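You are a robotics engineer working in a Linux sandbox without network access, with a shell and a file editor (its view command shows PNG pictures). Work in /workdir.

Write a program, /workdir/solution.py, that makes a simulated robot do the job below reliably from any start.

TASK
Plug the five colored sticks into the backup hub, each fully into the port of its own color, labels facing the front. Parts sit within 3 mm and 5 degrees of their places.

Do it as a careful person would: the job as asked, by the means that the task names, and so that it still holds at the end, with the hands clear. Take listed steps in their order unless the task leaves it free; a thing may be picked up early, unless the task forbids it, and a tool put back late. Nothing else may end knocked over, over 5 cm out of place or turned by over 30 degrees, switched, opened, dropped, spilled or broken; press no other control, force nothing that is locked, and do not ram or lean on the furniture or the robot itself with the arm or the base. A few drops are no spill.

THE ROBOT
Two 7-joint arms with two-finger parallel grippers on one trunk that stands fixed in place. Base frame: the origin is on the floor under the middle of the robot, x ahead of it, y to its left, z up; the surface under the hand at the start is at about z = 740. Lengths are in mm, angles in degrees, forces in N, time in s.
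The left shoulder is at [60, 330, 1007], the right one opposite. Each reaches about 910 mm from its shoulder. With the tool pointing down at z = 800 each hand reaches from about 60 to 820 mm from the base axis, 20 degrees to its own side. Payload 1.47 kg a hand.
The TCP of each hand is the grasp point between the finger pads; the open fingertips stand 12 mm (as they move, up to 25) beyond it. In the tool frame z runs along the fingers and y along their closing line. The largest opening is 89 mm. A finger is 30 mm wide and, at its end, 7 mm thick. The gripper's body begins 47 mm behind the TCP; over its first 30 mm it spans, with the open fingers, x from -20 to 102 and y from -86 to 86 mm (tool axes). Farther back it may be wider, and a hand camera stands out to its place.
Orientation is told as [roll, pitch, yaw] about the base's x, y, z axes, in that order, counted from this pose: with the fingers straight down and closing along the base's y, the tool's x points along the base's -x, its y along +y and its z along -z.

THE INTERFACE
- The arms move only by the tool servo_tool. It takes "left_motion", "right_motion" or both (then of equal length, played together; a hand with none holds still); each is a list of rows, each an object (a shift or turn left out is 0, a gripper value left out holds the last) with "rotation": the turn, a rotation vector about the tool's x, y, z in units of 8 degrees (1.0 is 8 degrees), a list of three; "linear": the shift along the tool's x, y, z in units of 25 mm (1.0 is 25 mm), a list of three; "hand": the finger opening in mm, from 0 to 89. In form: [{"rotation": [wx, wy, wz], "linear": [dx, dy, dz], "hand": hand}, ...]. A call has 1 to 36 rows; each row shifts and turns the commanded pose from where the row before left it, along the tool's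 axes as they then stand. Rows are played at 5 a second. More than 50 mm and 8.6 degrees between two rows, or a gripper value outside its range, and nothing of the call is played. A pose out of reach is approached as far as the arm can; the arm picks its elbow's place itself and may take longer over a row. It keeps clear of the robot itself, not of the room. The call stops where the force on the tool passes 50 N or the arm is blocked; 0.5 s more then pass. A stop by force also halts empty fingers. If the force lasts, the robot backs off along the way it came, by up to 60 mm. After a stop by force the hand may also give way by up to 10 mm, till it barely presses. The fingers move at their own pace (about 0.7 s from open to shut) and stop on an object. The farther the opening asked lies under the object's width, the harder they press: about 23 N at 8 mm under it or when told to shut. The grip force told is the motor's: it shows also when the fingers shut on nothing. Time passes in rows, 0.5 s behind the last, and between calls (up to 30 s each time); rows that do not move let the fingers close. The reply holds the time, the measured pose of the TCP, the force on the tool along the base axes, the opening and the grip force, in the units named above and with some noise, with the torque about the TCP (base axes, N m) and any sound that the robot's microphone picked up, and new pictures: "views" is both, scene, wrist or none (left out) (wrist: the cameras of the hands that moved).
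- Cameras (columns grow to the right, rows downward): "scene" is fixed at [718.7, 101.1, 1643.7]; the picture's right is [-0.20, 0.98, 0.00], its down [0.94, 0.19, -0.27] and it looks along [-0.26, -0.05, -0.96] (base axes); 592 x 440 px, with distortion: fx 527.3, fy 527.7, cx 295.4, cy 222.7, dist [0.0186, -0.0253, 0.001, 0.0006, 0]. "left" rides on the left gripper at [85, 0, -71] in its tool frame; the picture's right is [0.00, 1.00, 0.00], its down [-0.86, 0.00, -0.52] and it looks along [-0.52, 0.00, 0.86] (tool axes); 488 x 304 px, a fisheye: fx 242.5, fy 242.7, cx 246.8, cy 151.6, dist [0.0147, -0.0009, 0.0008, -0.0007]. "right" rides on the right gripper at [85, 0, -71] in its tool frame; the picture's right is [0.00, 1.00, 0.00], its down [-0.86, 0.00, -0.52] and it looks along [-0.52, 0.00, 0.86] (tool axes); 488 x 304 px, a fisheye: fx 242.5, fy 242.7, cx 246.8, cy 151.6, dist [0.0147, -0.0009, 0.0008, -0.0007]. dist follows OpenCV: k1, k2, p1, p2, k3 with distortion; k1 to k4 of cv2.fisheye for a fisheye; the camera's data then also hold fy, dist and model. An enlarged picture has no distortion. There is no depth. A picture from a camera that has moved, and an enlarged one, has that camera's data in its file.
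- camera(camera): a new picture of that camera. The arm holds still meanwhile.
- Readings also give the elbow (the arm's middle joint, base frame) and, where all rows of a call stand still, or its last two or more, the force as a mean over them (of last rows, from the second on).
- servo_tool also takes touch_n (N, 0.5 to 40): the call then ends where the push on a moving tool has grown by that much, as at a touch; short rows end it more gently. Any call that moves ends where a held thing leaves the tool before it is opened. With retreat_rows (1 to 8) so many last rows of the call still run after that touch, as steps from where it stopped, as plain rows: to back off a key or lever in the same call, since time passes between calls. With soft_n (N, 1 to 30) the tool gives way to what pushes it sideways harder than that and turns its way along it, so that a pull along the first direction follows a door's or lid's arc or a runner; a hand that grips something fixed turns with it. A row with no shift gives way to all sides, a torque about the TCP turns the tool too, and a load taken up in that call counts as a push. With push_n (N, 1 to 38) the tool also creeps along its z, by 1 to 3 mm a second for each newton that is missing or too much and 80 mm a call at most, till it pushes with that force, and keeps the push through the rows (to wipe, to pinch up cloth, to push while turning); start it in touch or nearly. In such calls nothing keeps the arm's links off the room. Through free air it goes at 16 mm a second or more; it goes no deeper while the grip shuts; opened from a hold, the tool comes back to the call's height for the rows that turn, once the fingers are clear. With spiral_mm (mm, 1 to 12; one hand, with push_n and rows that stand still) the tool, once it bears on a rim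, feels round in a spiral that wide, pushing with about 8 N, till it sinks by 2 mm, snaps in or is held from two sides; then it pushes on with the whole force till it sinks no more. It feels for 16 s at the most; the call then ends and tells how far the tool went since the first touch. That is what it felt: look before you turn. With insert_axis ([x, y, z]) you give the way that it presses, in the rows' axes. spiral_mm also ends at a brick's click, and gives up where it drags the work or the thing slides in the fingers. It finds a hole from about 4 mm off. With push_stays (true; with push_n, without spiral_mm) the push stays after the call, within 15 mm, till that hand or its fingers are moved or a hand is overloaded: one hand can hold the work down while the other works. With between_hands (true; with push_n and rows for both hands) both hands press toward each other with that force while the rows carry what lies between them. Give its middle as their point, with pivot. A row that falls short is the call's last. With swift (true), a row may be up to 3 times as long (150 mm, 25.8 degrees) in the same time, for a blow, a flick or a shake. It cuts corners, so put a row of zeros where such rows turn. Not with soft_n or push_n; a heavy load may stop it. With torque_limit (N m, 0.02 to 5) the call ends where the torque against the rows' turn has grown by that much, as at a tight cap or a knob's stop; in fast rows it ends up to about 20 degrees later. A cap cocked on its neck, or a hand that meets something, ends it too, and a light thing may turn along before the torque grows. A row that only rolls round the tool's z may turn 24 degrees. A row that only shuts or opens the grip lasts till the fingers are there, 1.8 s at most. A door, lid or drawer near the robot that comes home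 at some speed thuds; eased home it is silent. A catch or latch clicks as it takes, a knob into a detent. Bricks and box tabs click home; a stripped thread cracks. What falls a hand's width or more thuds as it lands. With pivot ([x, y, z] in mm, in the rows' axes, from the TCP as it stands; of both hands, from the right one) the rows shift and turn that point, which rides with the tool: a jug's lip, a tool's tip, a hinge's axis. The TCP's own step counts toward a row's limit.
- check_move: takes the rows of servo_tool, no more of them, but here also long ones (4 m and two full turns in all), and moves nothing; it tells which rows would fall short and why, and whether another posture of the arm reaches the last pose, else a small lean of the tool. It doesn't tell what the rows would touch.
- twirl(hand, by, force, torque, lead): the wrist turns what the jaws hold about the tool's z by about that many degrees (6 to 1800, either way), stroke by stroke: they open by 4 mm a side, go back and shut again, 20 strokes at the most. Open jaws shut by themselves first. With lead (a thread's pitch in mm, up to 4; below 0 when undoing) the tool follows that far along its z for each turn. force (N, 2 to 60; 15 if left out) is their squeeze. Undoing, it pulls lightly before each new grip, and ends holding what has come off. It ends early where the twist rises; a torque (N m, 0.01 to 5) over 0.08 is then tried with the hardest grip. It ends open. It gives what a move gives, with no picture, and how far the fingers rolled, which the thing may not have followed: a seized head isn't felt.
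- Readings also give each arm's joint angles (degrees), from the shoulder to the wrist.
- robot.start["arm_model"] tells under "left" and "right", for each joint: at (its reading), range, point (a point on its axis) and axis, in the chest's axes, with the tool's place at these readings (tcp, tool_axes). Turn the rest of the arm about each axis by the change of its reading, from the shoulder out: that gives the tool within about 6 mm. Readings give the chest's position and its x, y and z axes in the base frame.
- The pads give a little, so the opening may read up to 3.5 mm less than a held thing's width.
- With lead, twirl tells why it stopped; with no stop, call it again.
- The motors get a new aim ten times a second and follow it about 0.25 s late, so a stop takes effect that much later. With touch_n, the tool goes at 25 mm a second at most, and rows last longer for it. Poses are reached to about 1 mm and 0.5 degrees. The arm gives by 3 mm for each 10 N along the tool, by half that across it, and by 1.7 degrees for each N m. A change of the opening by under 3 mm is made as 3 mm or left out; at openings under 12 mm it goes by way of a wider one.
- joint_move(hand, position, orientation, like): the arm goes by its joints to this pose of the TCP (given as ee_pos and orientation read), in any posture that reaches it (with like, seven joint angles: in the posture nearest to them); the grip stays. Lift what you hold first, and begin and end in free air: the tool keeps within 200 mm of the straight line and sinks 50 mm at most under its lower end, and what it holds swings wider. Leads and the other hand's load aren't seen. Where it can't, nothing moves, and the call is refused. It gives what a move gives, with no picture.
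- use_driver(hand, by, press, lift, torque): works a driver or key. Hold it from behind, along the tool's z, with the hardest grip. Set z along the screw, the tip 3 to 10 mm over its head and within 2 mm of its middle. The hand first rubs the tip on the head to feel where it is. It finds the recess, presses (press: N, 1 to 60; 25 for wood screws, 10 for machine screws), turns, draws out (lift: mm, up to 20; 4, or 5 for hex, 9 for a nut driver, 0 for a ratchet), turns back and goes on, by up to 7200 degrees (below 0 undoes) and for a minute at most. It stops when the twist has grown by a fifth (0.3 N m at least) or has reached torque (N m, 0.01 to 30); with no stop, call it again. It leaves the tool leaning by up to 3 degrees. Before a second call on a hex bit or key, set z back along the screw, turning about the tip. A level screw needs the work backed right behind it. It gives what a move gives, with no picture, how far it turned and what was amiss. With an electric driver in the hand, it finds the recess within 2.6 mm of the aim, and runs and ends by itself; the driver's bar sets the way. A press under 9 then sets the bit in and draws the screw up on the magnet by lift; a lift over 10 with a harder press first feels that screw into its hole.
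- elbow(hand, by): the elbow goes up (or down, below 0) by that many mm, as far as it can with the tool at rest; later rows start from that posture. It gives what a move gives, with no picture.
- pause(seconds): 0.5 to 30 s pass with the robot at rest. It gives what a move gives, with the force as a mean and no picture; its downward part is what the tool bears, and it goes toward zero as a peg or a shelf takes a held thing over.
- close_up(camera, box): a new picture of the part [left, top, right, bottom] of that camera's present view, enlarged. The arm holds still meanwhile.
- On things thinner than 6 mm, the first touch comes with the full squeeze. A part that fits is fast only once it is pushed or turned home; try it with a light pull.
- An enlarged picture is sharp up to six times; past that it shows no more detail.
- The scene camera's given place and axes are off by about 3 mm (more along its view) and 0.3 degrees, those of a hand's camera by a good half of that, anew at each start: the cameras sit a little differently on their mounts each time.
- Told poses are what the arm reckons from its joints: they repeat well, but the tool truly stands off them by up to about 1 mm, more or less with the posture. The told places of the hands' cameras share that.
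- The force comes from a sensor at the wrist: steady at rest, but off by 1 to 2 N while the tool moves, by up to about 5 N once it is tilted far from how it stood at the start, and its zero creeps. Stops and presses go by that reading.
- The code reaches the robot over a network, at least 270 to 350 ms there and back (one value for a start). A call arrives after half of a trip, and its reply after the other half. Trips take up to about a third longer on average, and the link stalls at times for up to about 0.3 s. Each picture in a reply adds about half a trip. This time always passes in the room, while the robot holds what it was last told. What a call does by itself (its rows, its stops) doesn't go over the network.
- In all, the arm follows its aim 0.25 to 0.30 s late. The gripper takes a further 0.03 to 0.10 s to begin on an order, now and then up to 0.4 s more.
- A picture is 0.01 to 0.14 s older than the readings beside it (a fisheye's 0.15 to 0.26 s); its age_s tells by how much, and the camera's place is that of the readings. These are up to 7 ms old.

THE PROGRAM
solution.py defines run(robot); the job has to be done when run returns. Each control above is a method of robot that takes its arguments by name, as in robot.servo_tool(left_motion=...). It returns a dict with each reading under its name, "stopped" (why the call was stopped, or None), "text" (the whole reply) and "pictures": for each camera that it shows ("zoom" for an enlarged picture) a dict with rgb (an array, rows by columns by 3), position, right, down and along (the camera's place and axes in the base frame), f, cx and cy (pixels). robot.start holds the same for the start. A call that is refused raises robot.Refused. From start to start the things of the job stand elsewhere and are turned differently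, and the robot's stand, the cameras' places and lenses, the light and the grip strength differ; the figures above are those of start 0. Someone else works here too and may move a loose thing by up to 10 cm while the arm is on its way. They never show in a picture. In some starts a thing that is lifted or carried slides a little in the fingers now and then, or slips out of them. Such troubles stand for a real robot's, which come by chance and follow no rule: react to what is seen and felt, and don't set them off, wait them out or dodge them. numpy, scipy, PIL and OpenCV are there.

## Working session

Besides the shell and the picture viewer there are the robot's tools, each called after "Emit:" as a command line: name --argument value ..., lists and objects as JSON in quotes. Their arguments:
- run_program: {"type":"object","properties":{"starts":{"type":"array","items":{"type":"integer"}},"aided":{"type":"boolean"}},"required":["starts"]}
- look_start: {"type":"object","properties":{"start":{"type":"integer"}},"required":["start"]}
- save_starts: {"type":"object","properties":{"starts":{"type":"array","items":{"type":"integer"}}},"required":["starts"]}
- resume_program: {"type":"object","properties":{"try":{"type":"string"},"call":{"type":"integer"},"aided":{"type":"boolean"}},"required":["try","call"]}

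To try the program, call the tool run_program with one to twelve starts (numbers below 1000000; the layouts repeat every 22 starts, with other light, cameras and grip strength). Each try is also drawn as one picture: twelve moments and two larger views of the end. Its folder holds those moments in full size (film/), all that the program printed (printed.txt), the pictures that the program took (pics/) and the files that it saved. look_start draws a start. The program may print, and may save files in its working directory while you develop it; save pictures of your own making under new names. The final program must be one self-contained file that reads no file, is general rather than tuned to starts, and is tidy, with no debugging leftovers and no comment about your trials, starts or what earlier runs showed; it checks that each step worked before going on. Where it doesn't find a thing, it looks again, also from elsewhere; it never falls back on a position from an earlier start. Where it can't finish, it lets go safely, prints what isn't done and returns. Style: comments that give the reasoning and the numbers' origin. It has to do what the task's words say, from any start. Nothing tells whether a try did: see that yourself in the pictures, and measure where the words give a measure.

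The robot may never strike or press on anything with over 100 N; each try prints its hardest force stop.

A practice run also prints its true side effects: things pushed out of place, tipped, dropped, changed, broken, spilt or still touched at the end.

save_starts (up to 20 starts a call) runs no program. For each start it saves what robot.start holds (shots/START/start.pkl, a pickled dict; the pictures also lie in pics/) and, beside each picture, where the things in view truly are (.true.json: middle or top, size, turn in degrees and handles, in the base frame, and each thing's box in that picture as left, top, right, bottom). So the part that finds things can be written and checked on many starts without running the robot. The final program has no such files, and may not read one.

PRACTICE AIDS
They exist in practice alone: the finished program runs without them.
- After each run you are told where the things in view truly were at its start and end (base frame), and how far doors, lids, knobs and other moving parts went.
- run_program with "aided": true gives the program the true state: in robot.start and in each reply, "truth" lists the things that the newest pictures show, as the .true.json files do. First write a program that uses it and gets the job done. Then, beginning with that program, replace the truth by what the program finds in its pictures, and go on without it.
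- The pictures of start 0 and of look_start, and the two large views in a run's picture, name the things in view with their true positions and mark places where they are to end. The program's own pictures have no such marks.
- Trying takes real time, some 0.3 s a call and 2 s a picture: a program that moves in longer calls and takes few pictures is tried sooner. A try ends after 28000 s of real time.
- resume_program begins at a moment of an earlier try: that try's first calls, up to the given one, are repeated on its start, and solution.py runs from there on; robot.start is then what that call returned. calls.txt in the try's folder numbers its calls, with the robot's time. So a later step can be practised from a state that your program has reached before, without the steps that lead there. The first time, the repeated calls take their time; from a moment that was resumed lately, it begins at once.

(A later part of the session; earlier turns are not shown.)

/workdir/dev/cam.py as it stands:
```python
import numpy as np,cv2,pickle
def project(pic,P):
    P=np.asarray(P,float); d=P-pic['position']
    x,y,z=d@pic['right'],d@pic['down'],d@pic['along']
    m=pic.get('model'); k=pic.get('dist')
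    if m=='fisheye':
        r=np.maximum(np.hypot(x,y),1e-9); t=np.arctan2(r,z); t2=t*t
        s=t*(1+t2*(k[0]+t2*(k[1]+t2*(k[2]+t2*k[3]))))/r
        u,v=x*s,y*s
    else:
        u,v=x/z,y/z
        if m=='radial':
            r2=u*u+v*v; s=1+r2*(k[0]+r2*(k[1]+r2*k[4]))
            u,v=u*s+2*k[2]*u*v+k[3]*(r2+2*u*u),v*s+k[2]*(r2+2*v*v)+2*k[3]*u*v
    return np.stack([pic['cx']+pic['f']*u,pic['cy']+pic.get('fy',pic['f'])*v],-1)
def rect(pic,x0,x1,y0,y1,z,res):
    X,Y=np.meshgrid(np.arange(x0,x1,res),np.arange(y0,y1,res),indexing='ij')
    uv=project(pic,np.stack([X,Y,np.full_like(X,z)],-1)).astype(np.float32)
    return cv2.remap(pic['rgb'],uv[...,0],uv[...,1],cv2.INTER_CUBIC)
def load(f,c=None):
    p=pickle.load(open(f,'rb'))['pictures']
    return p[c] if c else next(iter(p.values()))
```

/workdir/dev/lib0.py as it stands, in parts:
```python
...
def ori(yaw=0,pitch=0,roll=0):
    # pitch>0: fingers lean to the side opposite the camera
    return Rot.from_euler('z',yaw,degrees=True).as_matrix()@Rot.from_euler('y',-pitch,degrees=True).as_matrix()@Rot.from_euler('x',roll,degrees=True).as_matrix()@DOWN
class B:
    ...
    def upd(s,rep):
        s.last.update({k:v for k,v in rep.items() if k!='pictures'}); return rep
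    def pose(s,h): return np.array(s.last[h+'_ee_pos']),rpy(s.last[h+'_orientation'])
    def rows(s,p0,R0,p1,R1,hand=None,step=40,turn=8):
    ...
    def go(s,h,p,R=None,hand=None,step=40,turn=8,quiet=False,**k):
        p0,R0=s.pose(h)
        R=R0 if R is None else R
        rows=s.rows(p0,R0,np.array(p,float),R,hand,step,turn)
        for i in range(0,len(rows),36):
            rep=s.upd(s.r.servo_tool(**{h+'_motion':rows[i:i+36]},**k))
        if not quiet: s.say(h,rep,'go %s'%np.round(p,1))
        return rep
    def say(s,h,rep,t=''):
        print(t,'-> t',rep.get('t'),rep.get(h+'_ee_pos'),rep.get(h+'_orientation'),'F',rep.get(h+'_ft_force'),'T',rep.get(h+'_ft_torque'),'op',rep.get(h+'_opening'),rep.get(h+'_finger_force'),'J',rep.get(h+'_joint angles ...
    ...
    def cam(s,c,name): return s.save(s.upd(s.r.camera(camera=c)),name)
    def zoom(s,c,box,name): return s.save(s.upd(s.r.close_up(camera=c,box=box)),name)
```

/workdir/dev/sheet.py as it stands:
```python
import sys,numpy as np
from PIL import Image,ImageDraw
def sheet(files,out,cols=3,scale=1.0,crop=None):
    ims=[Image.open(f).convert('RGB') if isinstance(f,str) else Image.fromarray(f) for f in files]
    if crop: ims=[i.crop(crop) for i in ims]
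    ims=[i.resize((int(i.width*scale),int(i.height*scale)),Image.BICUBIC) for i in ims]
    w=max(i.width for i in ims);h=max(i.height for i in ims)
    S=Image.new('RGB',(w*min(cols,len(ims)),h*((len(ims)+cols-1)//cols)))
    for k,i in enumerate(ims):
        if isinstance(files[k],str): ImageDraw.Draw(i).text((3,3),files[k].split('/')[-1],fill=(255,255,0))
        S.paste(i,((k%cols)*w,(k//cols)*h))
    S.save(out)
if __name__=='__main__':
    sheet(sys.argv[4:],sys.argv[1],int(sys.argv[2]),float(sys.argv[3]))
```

View /workdir/pics/s.png

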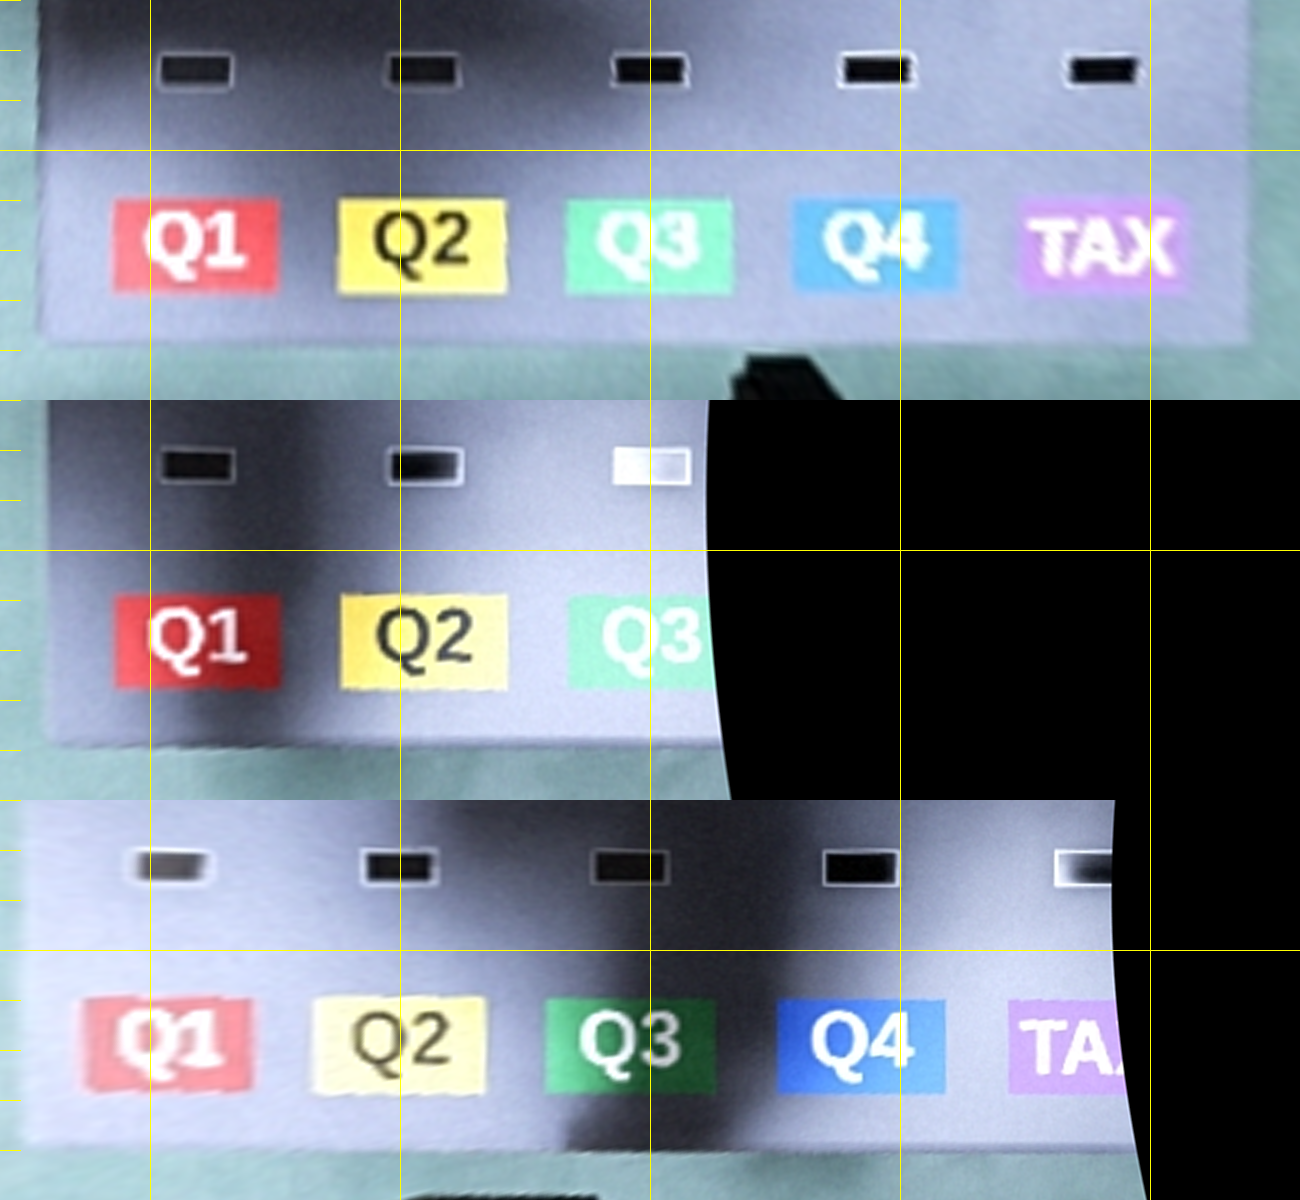

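```bash
cd /workdir; python3 - <<'E'
import sys; sys.path.insert(0,'dev')
from cam import *
from scipy.signal import find_peaks
np.set_printoptions(precision=2,suppress=True)
d='runs/004_start0/'
for n in ('a1','a2','a5','a6','a7'):
    p=load(d+n+'.pkl'); print(n,p['position'],p['along'],p['right'],p['age_s'],p['f'],p['cx'],p['cy'])
for n,ys in (('a2',(-40,5)),('a7',(50,)),('a6',(50,95))):
  for y in ys:
    im=rect(load(d+n+'.pkl'),573,595,y-14,y+14,776,0.05).astype(float).mean(2)
    px=im[:,230:300].mean(1); py=im[190:250].mean(0)
    print(n,y,573+0.05*find_peaks(px,prominence=15)[0],y-14+0.05*find_peaks(py,prominence=15)[0])
E
```

```text
a1 [505.3 -21.6 931.2] [ 0.52 -0.   -0.86] [0. 1. 0.] 0.17 242.5 246.8 151.6
a2 [505.2 -21.7 931.2] [ 0.52 -0.   -0.86] [0. 1. 0.] 0.185 957.6 255.5 250.4
a5 [590.2  49.6 921.9] [-0.   -0.52 -0.86] [ 1.  0. -0.] 0.163 242.5 246.8 151.6
a6 [589.2 133.9 880.9] [ 0.   -0.52 -0.86] [1. 0. 0.] 0.156 242.5 246.8 151.6
a7 [589.4 133.6 881. ] [ 0.   -0.52 -0.86] [1. 0. 0.] 0.184 941.0 255.5 127.7
a2 -40 [581.5 588. ] [-47.8  -33.35]
a2 5 [581.55 588.05] [-2.35 12.15]
a7 50 [580.3 587.2] [38.2 53.1]
a6 50 [580.1  586.75] [38.2  53.45]
a6 95 [579.95 587.1 ] [84.7 99.6]
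```

```bash
cd /workdir; ls . dev runs; cat > dev/e2.py <<'E'
def tr(rep,name):
    for t in rep.get('truth',[]):
        if t['name'].startswith(name): return t
def still(b,h,n=2,hand=None,**k):
    row={} if hand is None else {'hand':hand}
    row.update(rotation=[0,0,0],linear=[0,0,0])
    return b.upd(b.r.servo_tool(**{h+'_motion':[row]*n},**k))
def run(robot):
    b=B(robot)
    h='right'
    b.go(h,[520,-150,930],ori(-90,0))
    b.go(h,[640,-76,900],ori(-180,-12))
    still(b,h); r=b.cam(h,'b1')
    R=ori(-180,-12)
    b.go(h,[718,-76,860],R,hand=30)
    still(b,h); r=b.cam(h,'b2')
    b.go(h,[729,-76,803],R,step=15)
    b.say(h,still(b,h),'before grip'); r=b.cam(h,'b3')
    b.say(h,still(b,h,3,hand=0),'grip')
    b.say(h,still(b,h,3),'grip')
    for z in (806,812,820,850):
        p,_=b.pose(h); b.go(h,[729,-76,z],R,step=8)
    b.go(h,[690,-76,880],R)
    still(b,h); r=b.cam(h,'b4'); print(tr(r,'second'))
    b.zoom(h,[186,120,306,240],'b5')
    R=ori(-90,-12)
    b.go(h,[584,4,850],R)
    b.say(h,still(b,h)); r=b.cam(h,'b6'); print(tr(r,'second'))
    b.go(h,[584,4,832],R)
    b.say(h,still(b,h)); r=b.cam(h,'b7'); print(tr(r,'second'))
    b.zoom(h,[186,120,306,240],'b8')
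    b.zoom('scene',[200,220,320,340],'b9')
    p0=np.array([584,4,832.])
    for i in range(14):
        r=b.upd(robot.servo_tool(right_motion=b.rows(p0,R,p0-[0,0,2],R)+[{'linear':[0,0,0]}]*2)); p0=p0-[0,0,2]
        b.say(h,r,'cmd %s'%p0[2]); 
        if 'sound' in r['text']: print(r['text'])
        if abs(r['right_ft_force'][2])>25: break
    print(r['text'])
    r=b.cam(h,'b10'); print(tr(r,'second'))
E
cat dev/lib0.py dev/e2.py > solution.py
```

```text
.:
dev
pics
runs
shots
solution.py
start0
tools_list.py

dev:
cam.py
e1.py
lib0.py
sheet.py

runs:
002_start1
004_start0
```

Emit:
run_program --starts '[0]' --aided true

```text
start 0: the program ran to its end; ended at 56 s after 43 calls; force stops 0; side effects: hub stick q2 is still touched; picture: runs/005_start0/film.png
truly, at the start (base frame, mm): first quarter stick middle [730.0, 92.0, 781.0], turned 0.0 degrees; second quarter stick middle [730.0, -76.0, 781.0], turned 180.0 degrees; third quarter stick middle [730.0, 176.0, 781.0], turned 180.0 degrees; fourth quarter stick middle [730.0, 8.0, 781.0], turned 0.0 degrees; tax key stick middle [730.0, 50.0, 781.0], turned 180.0 degrees; backup hub middle [590.0, 50.0, 758.0], turned 90.0 degrees; old white stick middle [730.0, -34.0, 781.0], turned 0.0 degrees; stick rack middle [730.0, 50.0, 752.0], turned 90.0 degrees; old black stick middle [730.0, 134.0, 781.0], turned 0.0 degrees
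truly, at the end (base frame, mm): first quarter stick middle [730.0, 92.0, 781.0], turned 0.0 degrees; second quarter stick middle [584.0, 6.0, 793.0], turned -90.0 degrees; third quarter stick middle [730.0, 176.0, 781.0], turned 180.0 degrees; fourth quarter stick middle [730.0, 8.0, 781.0], turned 0.0 degrees; tax key stick middle [730.0, 50.0, 781.0], turned 180.0 degrees; backup hub middle [590.0, 50.0, 758.0], turned 90.0 degrees; old white stick middle [729.0, -34.0, 781.0], turned 0.0 degrees; stick rack middle [730.0, 50.0, 752.0], turned 90.0 degrees; old black stick middle [730.0, 134.0, 781.0], turned 0.0 degrees
22.7 J [18.4, 34.9, 13.6, 96.0, 3.9, 43.8, -63.3] None
cmd 820.0 -> t 43.9 [583.7, 5.2, 822.9] [0.0, 12.2, -90.2] F [0.2, 0.3, 4.2] T [0.13, 0.03, 0.01] op 12.0 23.1 J [18.2, 35.0, 13.7, 96.0, 4.0, 43.8, -63.5] None
cmd 818.0 -> t 45.3 [583.9, 5.4, 821.8] [0.0, 12.2, -90.2] F [-0.3, 0.1, 5.2] T [0.12, 0.03, 0.0] op 12.0 22.6 J [18.2, 35.1, 13.7, 96.1, 4.0, 43.6, -63.5] None
cmd 816.0 -> t 46.8 [584.0, 5.5, 821.3] [0.0, 12.2, -90.2] F [-1.5, -0.8, 8.1] T [0.09, 0.1, -0.01] op 12.0 22.6 J [18.2, 35.2, 13.7, 96.0, 4.0, 43.6, -63.5] None
cmd 814.0 -> t 48.2 [584.0, 5.4, 820.9] [0.0, 12.2, -90.2] F [-2.1, -1.5, 9.6] T [0.1, 0.15, 0.0] op 12.0 22.7 J [18.2, 35.3, 13.7, 96.0, 4.0, 43.6, -63.5] None
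cmd 812.0 -> t 49.7 [584.0, 5.5, 820.2] [-0.1, 12.1, -90.2] F [-3.5, -2.2, 12.7] T [0.05, 0.23, 0.0] op 12.0 22.7 J [18.2, 35.4, 13.7, 95.9, 3.9, 43.6, -63.5] None
cmd 810.0 -> t 51.1 [583.9, 5.6, 819.6] [-0.1, 12.1, -90.2] F [-4.5, -3.1, 15.0] T [0.02, 0.3, 0.01] op 12.0 22.6 J [18.3, 35.6, 13.7, 95.8, 3.9, 43.7, -63.4] None
cmd 808.0 -> t 52.6 [584.2, 5.7, 815.4] [0.0, 12.1, -90.2] F [-3.8, -2.3, 13.0] T [-0.01, 0.22, 0.01] op 12.0 22.7 J [18.4, 35.9, 13.6, 95.9, 3.8, 43.1, -63.4] None
cmd 806.0 -> t 54.0 [584.2, 5.7, 815.4] [0.0, 12.0, -90.2] F [-5.2, -3.2, 15.9] T [-0.07, 0.27, 0.0] op 12.0 22.7 J [18.4, 36.0, 13.6, 95.9, 3.7, 43.1, -63.4] None
cmd 804.0 -> t 55.5 [584.3, 5.7, 815.4] [0.0, 12.0, -90.2] F [-6.8, -4.2, 19.1] T [-0.1, 0.33, 0.0] op 12.0 22.6 J [18.4, 36.0, 13.6, 95.8, 3.7, 43.2, -63.3] None
t: 55.5
left_ee_pos: [402.3, 228.2, 1100.1]
left_orientation: [0.0, 0.0, 0.0]
left_ft_force: [0.0, 0.0, -0.1]
left_mean force: [0.08, -0.16, -0.08]
left_ft_torque: [0.0, 0.0, 0.01]
left_opening: 88.8
left_finger_force: 0.1
left_joint angles: [60.6, -28.8, -32.7, 117.1, -15.1, 87.9, -148.2]
left_elbow: [34.0, 433.1, 1285.1]
right_ee_pos: [584.3, 5.7, 815.4]
right_orientation: [0.0, 12.0, -90.2]
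right_ft_force: [-6.8, -4.2, 19.1]
right_mean force: [-6.63, -4.21, 18.95]
right_ft_torque: [-0.1, 0.33, 0.0]
right_opening: 12.0
right_finger_force: 22.6
right_joint angles: [18.4, 36.0, 13.6, 95.8, 3.7, 43.2, -63.3]
right_elbow: [259.0, -251.0, 1214.2]
right joints allow a turn about the tool's z of: [270.0, -140.0]
chest position: [-0.5, -0.1, 1007.1]
chest axes: [[1.0, 0.0, 0.0005], [0.0, 1.0, 0.0001], [-0.0005, -0.0001, 1.0]]
{'name': 'second quarter stick', 'centre': [584.0, 6.0, 793.0], 'size': [20.0, 12.0, 57.0], 'yaw': -90.0, 'tilt': 0, 'foot_top_z': [765.0, 822.0]}
```

```bash
cd /workdir; head -24 runs/005_start0/printed.txt | cut -c1-200; P=runs/005_start0/pics; ls $P | grep png | tr '\n' ' '; python3 dev/sheet.py pics/s.png 3 1.2 $(ls $P/*.png | grep -v 000_)
```

```text
go [ 520 -150  930] -> t 3.1 [519.5, -150.3, 929.7] [-0.2, -0.1, -90.3] F [-0.3, 0.1, -0.1] T [0.0, -0.05, -0.01] op 88.8 0.1 J [25.1, 6.7, -3.9, 115.2, 0.5, 58.3, -68.7] None
go [640 -76 900] -> t 6.4 [640.1, -74.9, 901.7] [-0.2, 12.4, -179.8] F [0.1, -0.4, 0.0] T [0.05, 0.0, 0.0] op 88.8 0.1 J [36.3, 27.5, -13.4, 95.2, 1.6, 46.6, 23.8] None
go [718 -76 860] -> t 9.6 [717.9, -76.0, 861.2] [0.0, 11.8, -179.9] F [0.1, 0.0, 0.5] T [0.03, 0.02, 0.0] op 29.6 0.0 J [31.3, 45.7, -13.5, 72.4, 6.6, 51.9, 19.0] None
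go [729 -76 803] -> t 13.0 [729.9, -75.8, 804.0] [0.0, 12.0, 179.6] F [0.5, -0.3, -0.1] T [0.05, 0.07, 0.01] op 29.6 0.1 J [30.1, 52.6, -12.7, 70.1, 7.2, 47.1, 19.3] None
before grip -> t 14.3 [729.6, -76.1, 803.7] [0.0, 12.0, 179.6] F [0.6, -0.3, -0.2] T [0.04, 0.08, 0.01] op 29.6 0.0 J [30.2, 52.5, -12.7, 70.3, 7.2, 47.0, 19.3] None
grip -> t 16.4 [729.6, -76.1, 803.5] [0.0, 12.0, 179.6] F [0.4, -0.5, -0.1] T [0.07, 0.07, 0.02] op 12.0 23.1 J [30.2, 52.5, -12.7, 70.3, 7.2, 47.0, 19.3] None
grip -> t 17.9 [729.6, -76.1, 803.6] [0.0, 12.0, 179.6] F [0.4, -0.5, -0.1] T [0.08, 0.07, 0.01] op 12.0 23.2 J [30.2, 52.5, -12.7, 70.3, 7.2, 47.0, 19.3] None
go [729 -76 806] -> t 18.9 [729.5, -75.9, 805.7] [0.0, 12.0, -179.9] F [0.3, 0.0, -0.2] T [0.01, 0.05, 0.0] op 12.0 23.0 J [30.1, 52.3, -12.6, 70.3, 7.1, 47.1, 18.8] None
go [729 -76 812] -> t 20.0 [728.7, -76.2, 812.1] [0.0, 12.1, -179.9] F [0.9, -0.3, -0.2] T [0.06, -0.01, 0.01] op 12.0 22.9 J [30.2, 51.4, -12.7, 70.8, 7.0, 47.5, 18.8] None
go [729 -76 820] -> t 21.0 [728.2, -75.0, 819.8] [0.0, 12.0, -179.9] F [0.0, -0.5, -0.2] T [0.08, 0.01, 0.01] op 12.0 22.9 J [30.3, 50.9, -12.7, 70.3, 6.9, 48.6, 18.9] None
go [729 -76 850] -> t 22.7 [729.6, -76.8, 849.8] [0.0, 12.0, -179.9] F [0.4, -0.7, -0.3] T [0.1, 0.07, 0.01] op 12.0 23.0 J [30.1, 48.8, -12.9, 68.9, 6.5, 52.0, 18.9] None
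go [690 -76 880] -> t 24.1 [690.3, -75.9, 880.5] [0.0, 12.0, -179.9] F [0.0, -0.4, -0.2] T [0.07, 0.0, 0.01] op 12.0 23.2 J [33.4, 38.5, -13.8, 81.5, 5.0, 49.9, 20.4] None
{'name': 'second quarter stick', 'centre': [691.0, -76.0, 858.0], 'size': [20.0, 12.0, 57.0], 'yaw': 180.0, 'tilt': 0, 'foot_top_z': [830.0, 887.0]}
go [584   4 850] -> t 29.5 [584.8, 3.8, 849.9] [0.1, 11.9, -90.2] F [0.1, -0.5, 0.3] T [0.05, 0.03, 0.01] op 12.0 23.4 J [18.2, 32.6, 13.6, 95.0, 4.1, 47.2, -63.1] None
 -> t 30.8 [584.7, 4.3, 850.1] [0.1, 11.9, -90.2] F [-0.4, -0.3, -0.1] T [0.04, -0.04, -0.01] op 12.0 22.3 J [18.3, 32.6, 13.6, 95.0, 4.1, 47.2, -63.0] None
{'name': 'second quarter stick', 'centre': [585.0, 4.0, 828.0], 'size': [20.0, 12.0, 57.0], 'yaw': -90.0, 'tilt': 0, 'foot_top_z': [800.0, 857.0]}
go [584   4 832] -> t 32.4 [583.1, 4.4, 833.0] [0.2, 12.0, -90.2] F [0.1, -0.1, -0.2] T [0.02, 0.03, 0.0] op 12.0 23.3 J [18.3, 33.9, 13.6, 96.1, 3.9, 44.8, -63.1] None
 -> t 33.6 [583.0, 4.3, 833.0] [0.1, 11.9, -90.2] F [0.2, -0.2, -0.2] T [0.04, 0.05, 0.0] op 12.0 23.2 J [18.3, 33.9, 13.6, 96.1, 3.9, 44.8, -63.1] None
{'name': 'second quarter stick', 'centre': [583.0, 4.0, 811.0], 'size': [20.0, 12.0, 57.0], 'yaw': -90.0, 'tilt': 0, 'foot_top_z': [782.0, 839.0]}
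cmd 830.0 -> t 36.5 [583.3, 4.3, 830.1] [0.1, 11.9, -90.2] F [0.2, -0.3, 0.0] T [0.05, 0.04, 0.01] op 12.0 22.9 J [18.3, 34.1, 13.6, 96.1, 3.9, 44.5, -63.2] None
cmd 828.0 -> t 38.0 [583.3, 4.2, 828.2] [0.1, 11.9, -90.2] F [0.4, -0.4, -0.1] T [0.05, 0.07, 0.01] op 12.0 22.6 J [18.3, 34.3, 13.6, 96.2, 3.9, 44.3, -63.2] None
cmd 826.0 -> t 39.5 [583.3, 4.2, 826.1] [0.2, 12.0, -90.2] F [0.3, -0.1, 0.3] T [0.08, 0.03, 0.01] op 12.0 22.7 J [18.3, 34.5, 13.6, 96.3, 3.9, 44.0, -63.2] None
cmd 824.0 -> t 41.0 [583.8, 5.0, 825.8] [0.2, 12.0, -90.2] F [0.6, 0.3, 2.4] T [0.1, 0.06, 0.01] op 12.0 23.4 J [18.4, 34.6, 13.6, 96.2, 3.9, 43.8, -63.2] None
cmd 822.0 -> t 42.4 [583.6, 5.3, 824.2] [0.1, 12.1, -90.2] F [-0.5, 0.2, 3.9] T [0.09, 0.15, 0.01] op 12.0 22.7 J [18.4, 34.9, 13.6, 96.0, 3.9, 43.8, -63.3] None
000_left.png 000_right.png 000_scene.png 005_right.png 008_right.png 012_right.png 023_right.png 024_zoom.png 028_right.png 031_right.png 032_zoom.png 033_zoom.png 052_right.png 
```

View /workdir/pics/s.png

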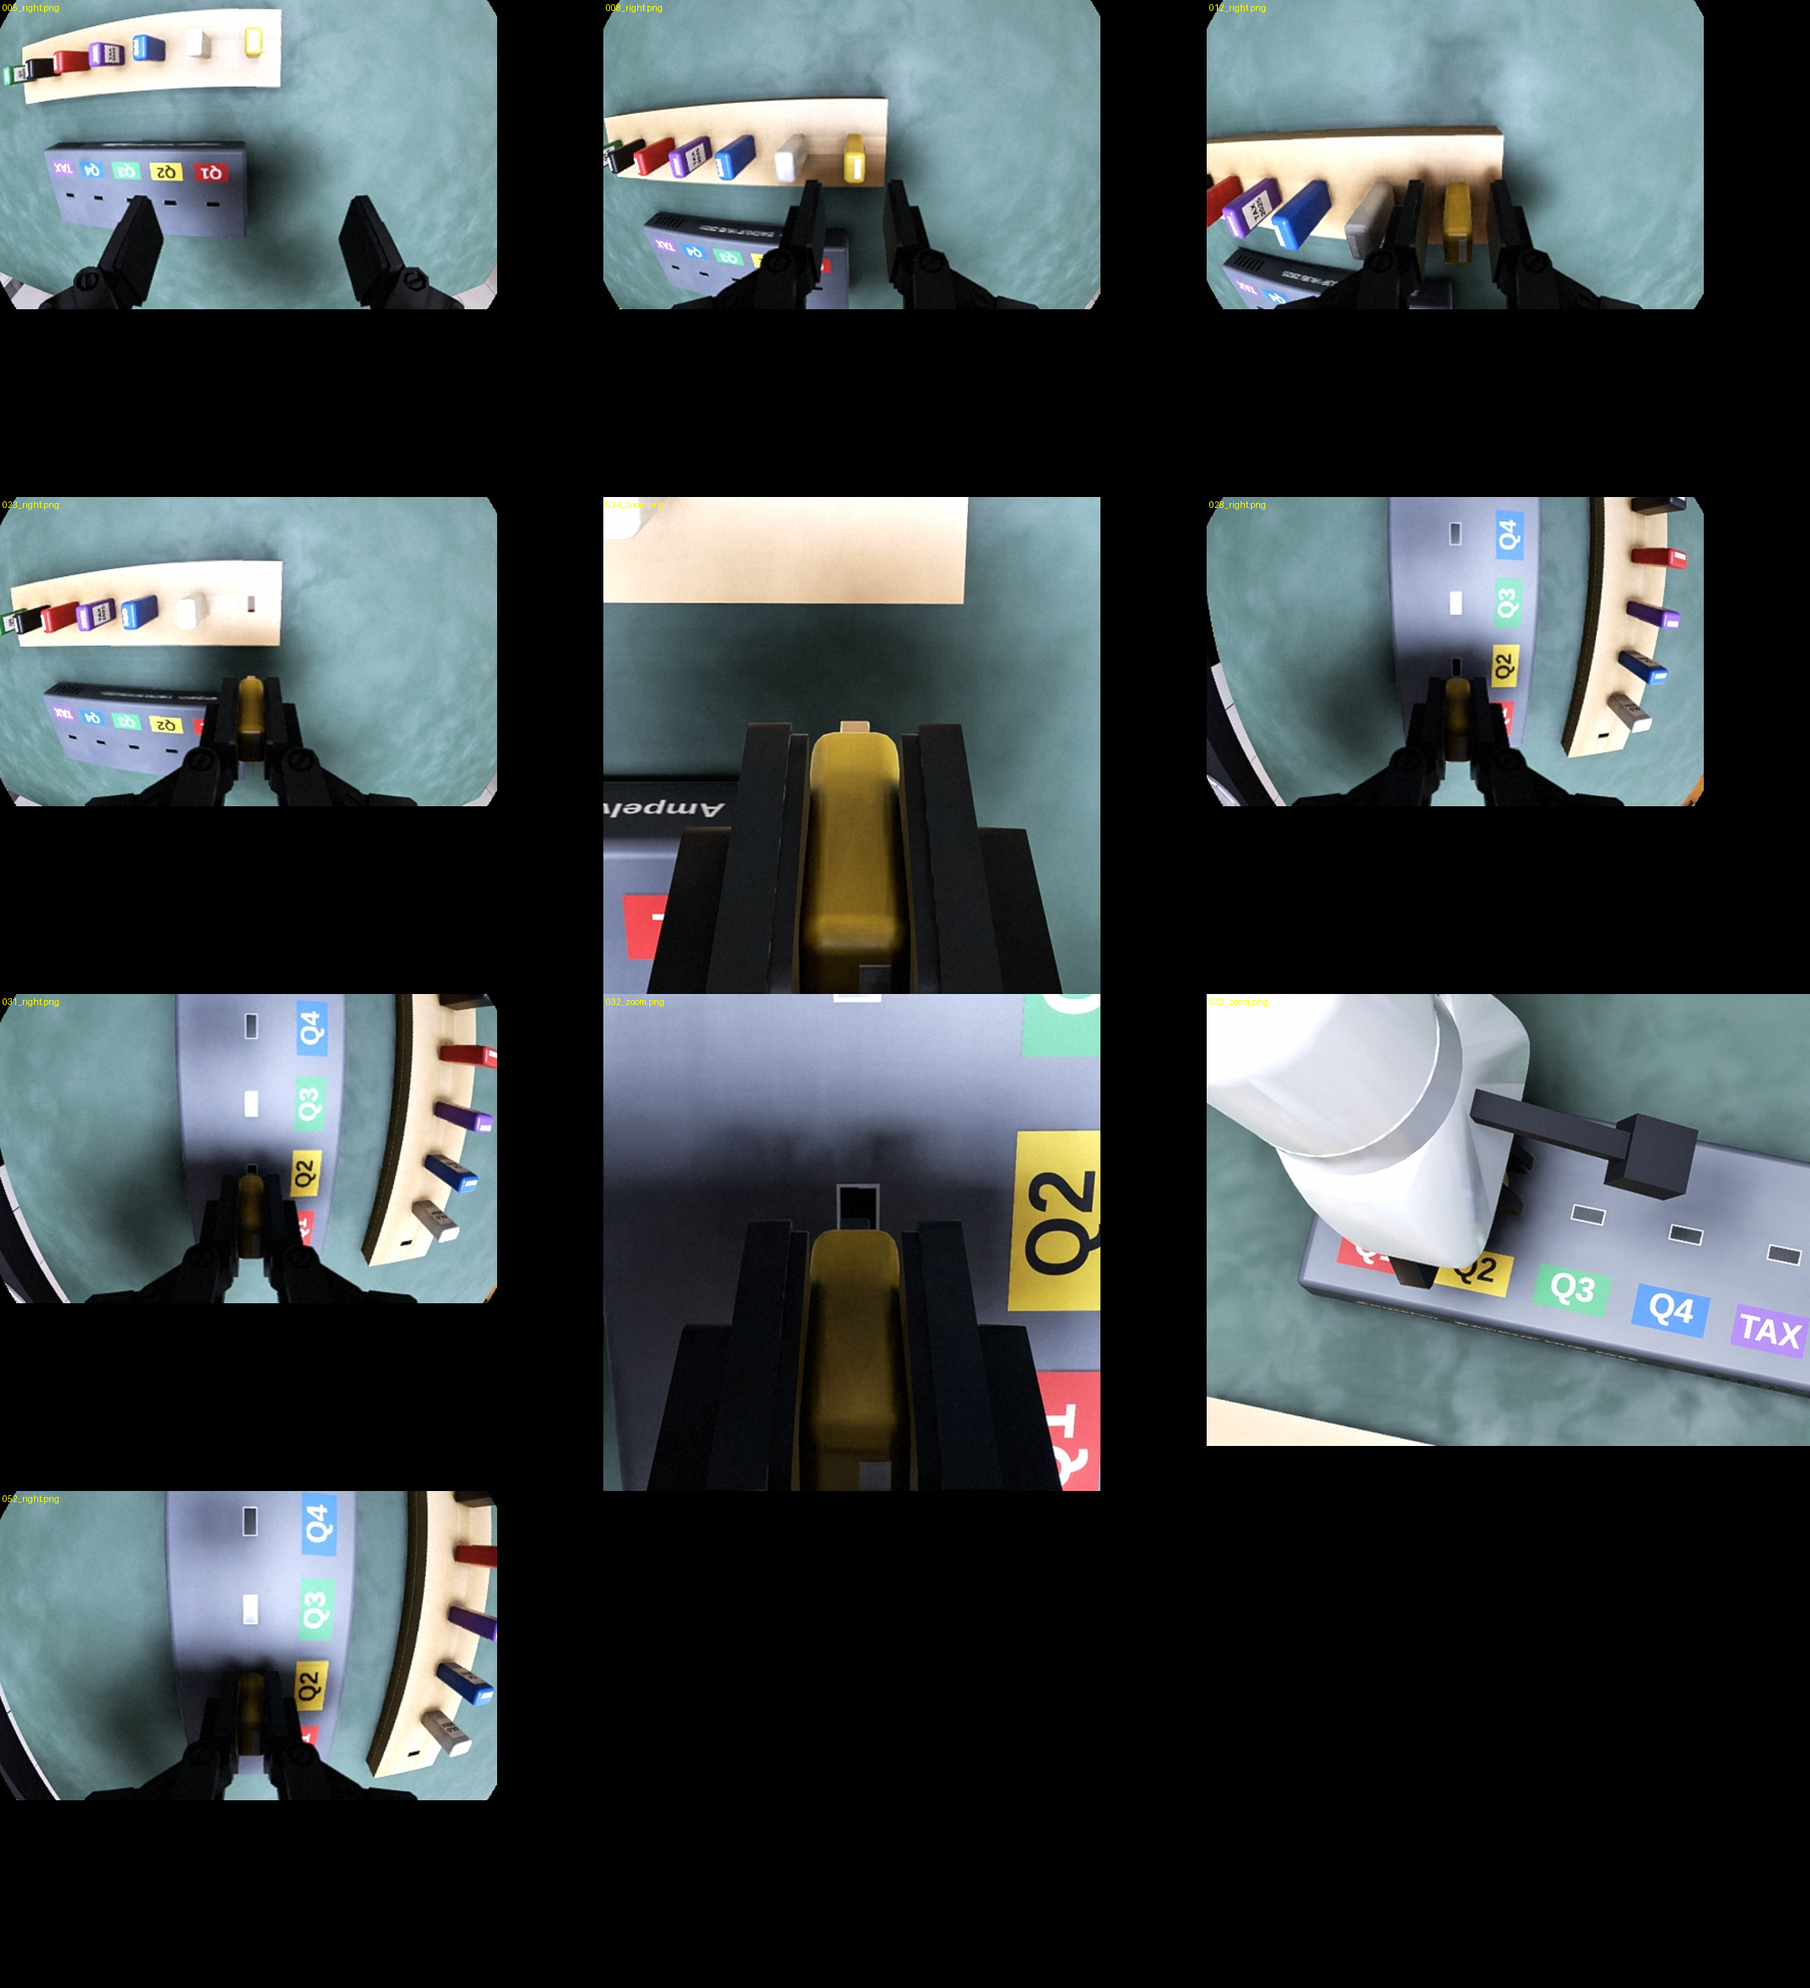

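```bash
cd /workdir; cat > dev/e3.py <<'E'
def tr(rep,name):
    for t in rep.get('truth',[]):
        if t['name'].startswith(name): return t
def still(b,h,n=2,hand=None,**k):
    row={} if hand is None else {'hand':hand}
    row.update(rotation=[0,0,0],linear=[0,0,0])
    return b.upd(b.r.servo_tool(**{h+'_motion':[row]*n},**k))
SH={'left':np.array([60,330,1007.]),'right':np.array([60,-330,1007.])}
def stretch(h,p,R):
    z=R[:,2]; d=np.array(p)-247*z-SH[h]; a=d@z
    return np.hypot(a,np.linalg.norm(d-a*z)-76)
def run(robot):
    b=B(robot)
    names=['first','second','third','fourth','tax']
    known={t['name']:t for t in robot.start['truth']}
    def note(rep):
        for t in rep.get('truth',[]):
            o=known.get(t['name'])
            if o and not t['name'].startswith(cur) and (np.abs(np.subtract(o['centre'],t['centre'])).max()>2): print('!! MOVED',t,'was',o['centre'],'t',b.last['t'])
            known[t['name']]=t
    def get(n): return next(t for k,t in known.items() if k.startswith(n))
    def inhand(h,rep,tag):
        note(rep); t=tr(rep,cur); p,R=b.pose(h)
        if t is None: print('  ',tag,'not in truth', rep['stopped']); return
        print('  ',tag,'t',b.last['t'],'inhand',np.round(R.T@(np.array(t['centre'])-p),1),'tilt',t['tilt'],'yaw',t['yaw'],'c',t['centre'],'op',b.last[h+'_opening'],rep['stopped'], [l for l in rep['text'].split('\n') if 'sound' in l or 'hear' in l])
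    cur='none'
    park={'left':[400,330,950],'right':[400,-330,950]}
    for h,s in (('left',1),('right',-1)):
        b.go(h,park[h],ori(90*s,0),quiet=True); b.go(h,park[h],ori(179*s,0),quiet=True)
    note(b.cam('scene','s0'))
    lasth=None
    for i,cur in enumerate(names):
        t=get(cur); hub=get('backup'); c=np.array(t['centre']); 
        ry=(t['yaw']+90)%180-90
        turn=(-90-t['yaw']+180)%360-180
        port=np.array([hub['centre'][0]-6,hub['centre'][1]+45*(i-2),0])
        best=min((max(stretch(h,[c[0],c[1],840],ori(180+ry,-a)),stretch(h,[port[0],port[1],860],ori(180+ry+turn,-a)),600)+1.5*a-(h==lasth)*3,h,a) for h in SH for a in range(8,45,2))
        _,h,a=best; print(cur,best,'turn',turn)
        if lasth and lasth!=h: b.go(lasth,park[lasth],ori(180,0),quiet=True)
        lasth=h
        R=ori(180+ry,-a)
        b.go(h,[c[0]-30,c[1],875],R,hand=26,quiet=True)
        r=b.cam(h,'%s_hover'%cur); note(r); c2=np.array(get(cur)['centre'])
        if np.abs(c2-c).max()>2: print('!! target moved',c,c2,get(cur)); 
        c=c2; ry=(get(cur)['yaw']+90)%180-90; R=ori(180+ry,-a)
        b.go(h,[c[0],c[1],845],R,quiet=True)
        r=b.go(h,[c[0],c[1],803],R,step=15,touch_n=6,quiet=True); inhand(h,r,'down')
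        r=still(b,h,1,hand=0); inhand(h,r,'grip')
        r=b.go(h,[c[0],c[1],830],R,step=10,quiet=True); inhand(h,r,'lift')
        r=b.go(h,[c[0]-30,c[1],880],R,quiet=True); inhand(h,r,'up')
        R=ori(180+ry+(-90-get(cur)['yaw']+180)%360-180,-a)
        r=b.go(h,[port[0],port[1],880],R,quiet=True); inhand(h,r,'carry')
        r=b.go(h,[port[0],port[1],850],R,quiet=True); inhand(h,r,'low')
        r=b.cam(h,'%s_port'%cur); inhand(h,r,'pic')
        if b.last[h+'_opening']<8 or tr(r,cur) is None:
            print('!! LOST'); note(b.cam('scene','%s_lost'%cur)); print(get(cur)); b.go(h,[port[0],port[1],880],R,quiet=True); continue
        t=get(cur); p,_=b.pose(h)
        b.go(h,[p[0]+port[0]-t['centre'][0],p[1]+port[1]-t['centre'][1],p[2]-(t['foot_top_z'][0]-780)],R,quiet=True)
        p,Rm=b.pose(h)
        r=b.upd(robot.servo_tool(**{h+'_motion':[{'linear':[0,0,0]}]*5},push_n=25,spiral_mm=4,insert_axis=list(Rm.T@[0,0,-1.])))
        inhand(h,r,'push'); print('     ',r[h+'_ee_pos'],r[h+'_ft_force'],[l for l in r['text'].split('\n') if not l.startswith(('left_','right_','chest','t:'))])
        r=still(b,h,1,hand=26)
        p,_=b.pose(h)
        r=b.go(h,[p[0],p[1],880],quiet=True); inhand(h,r,'out')
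    b.go(lasth,park[lasth],ori(180,0),quiet=True)
    b.cam('scene','s1')
E
cat dev/lib0.py dev/e3.py > solution.py
```

```text
(no output)
```

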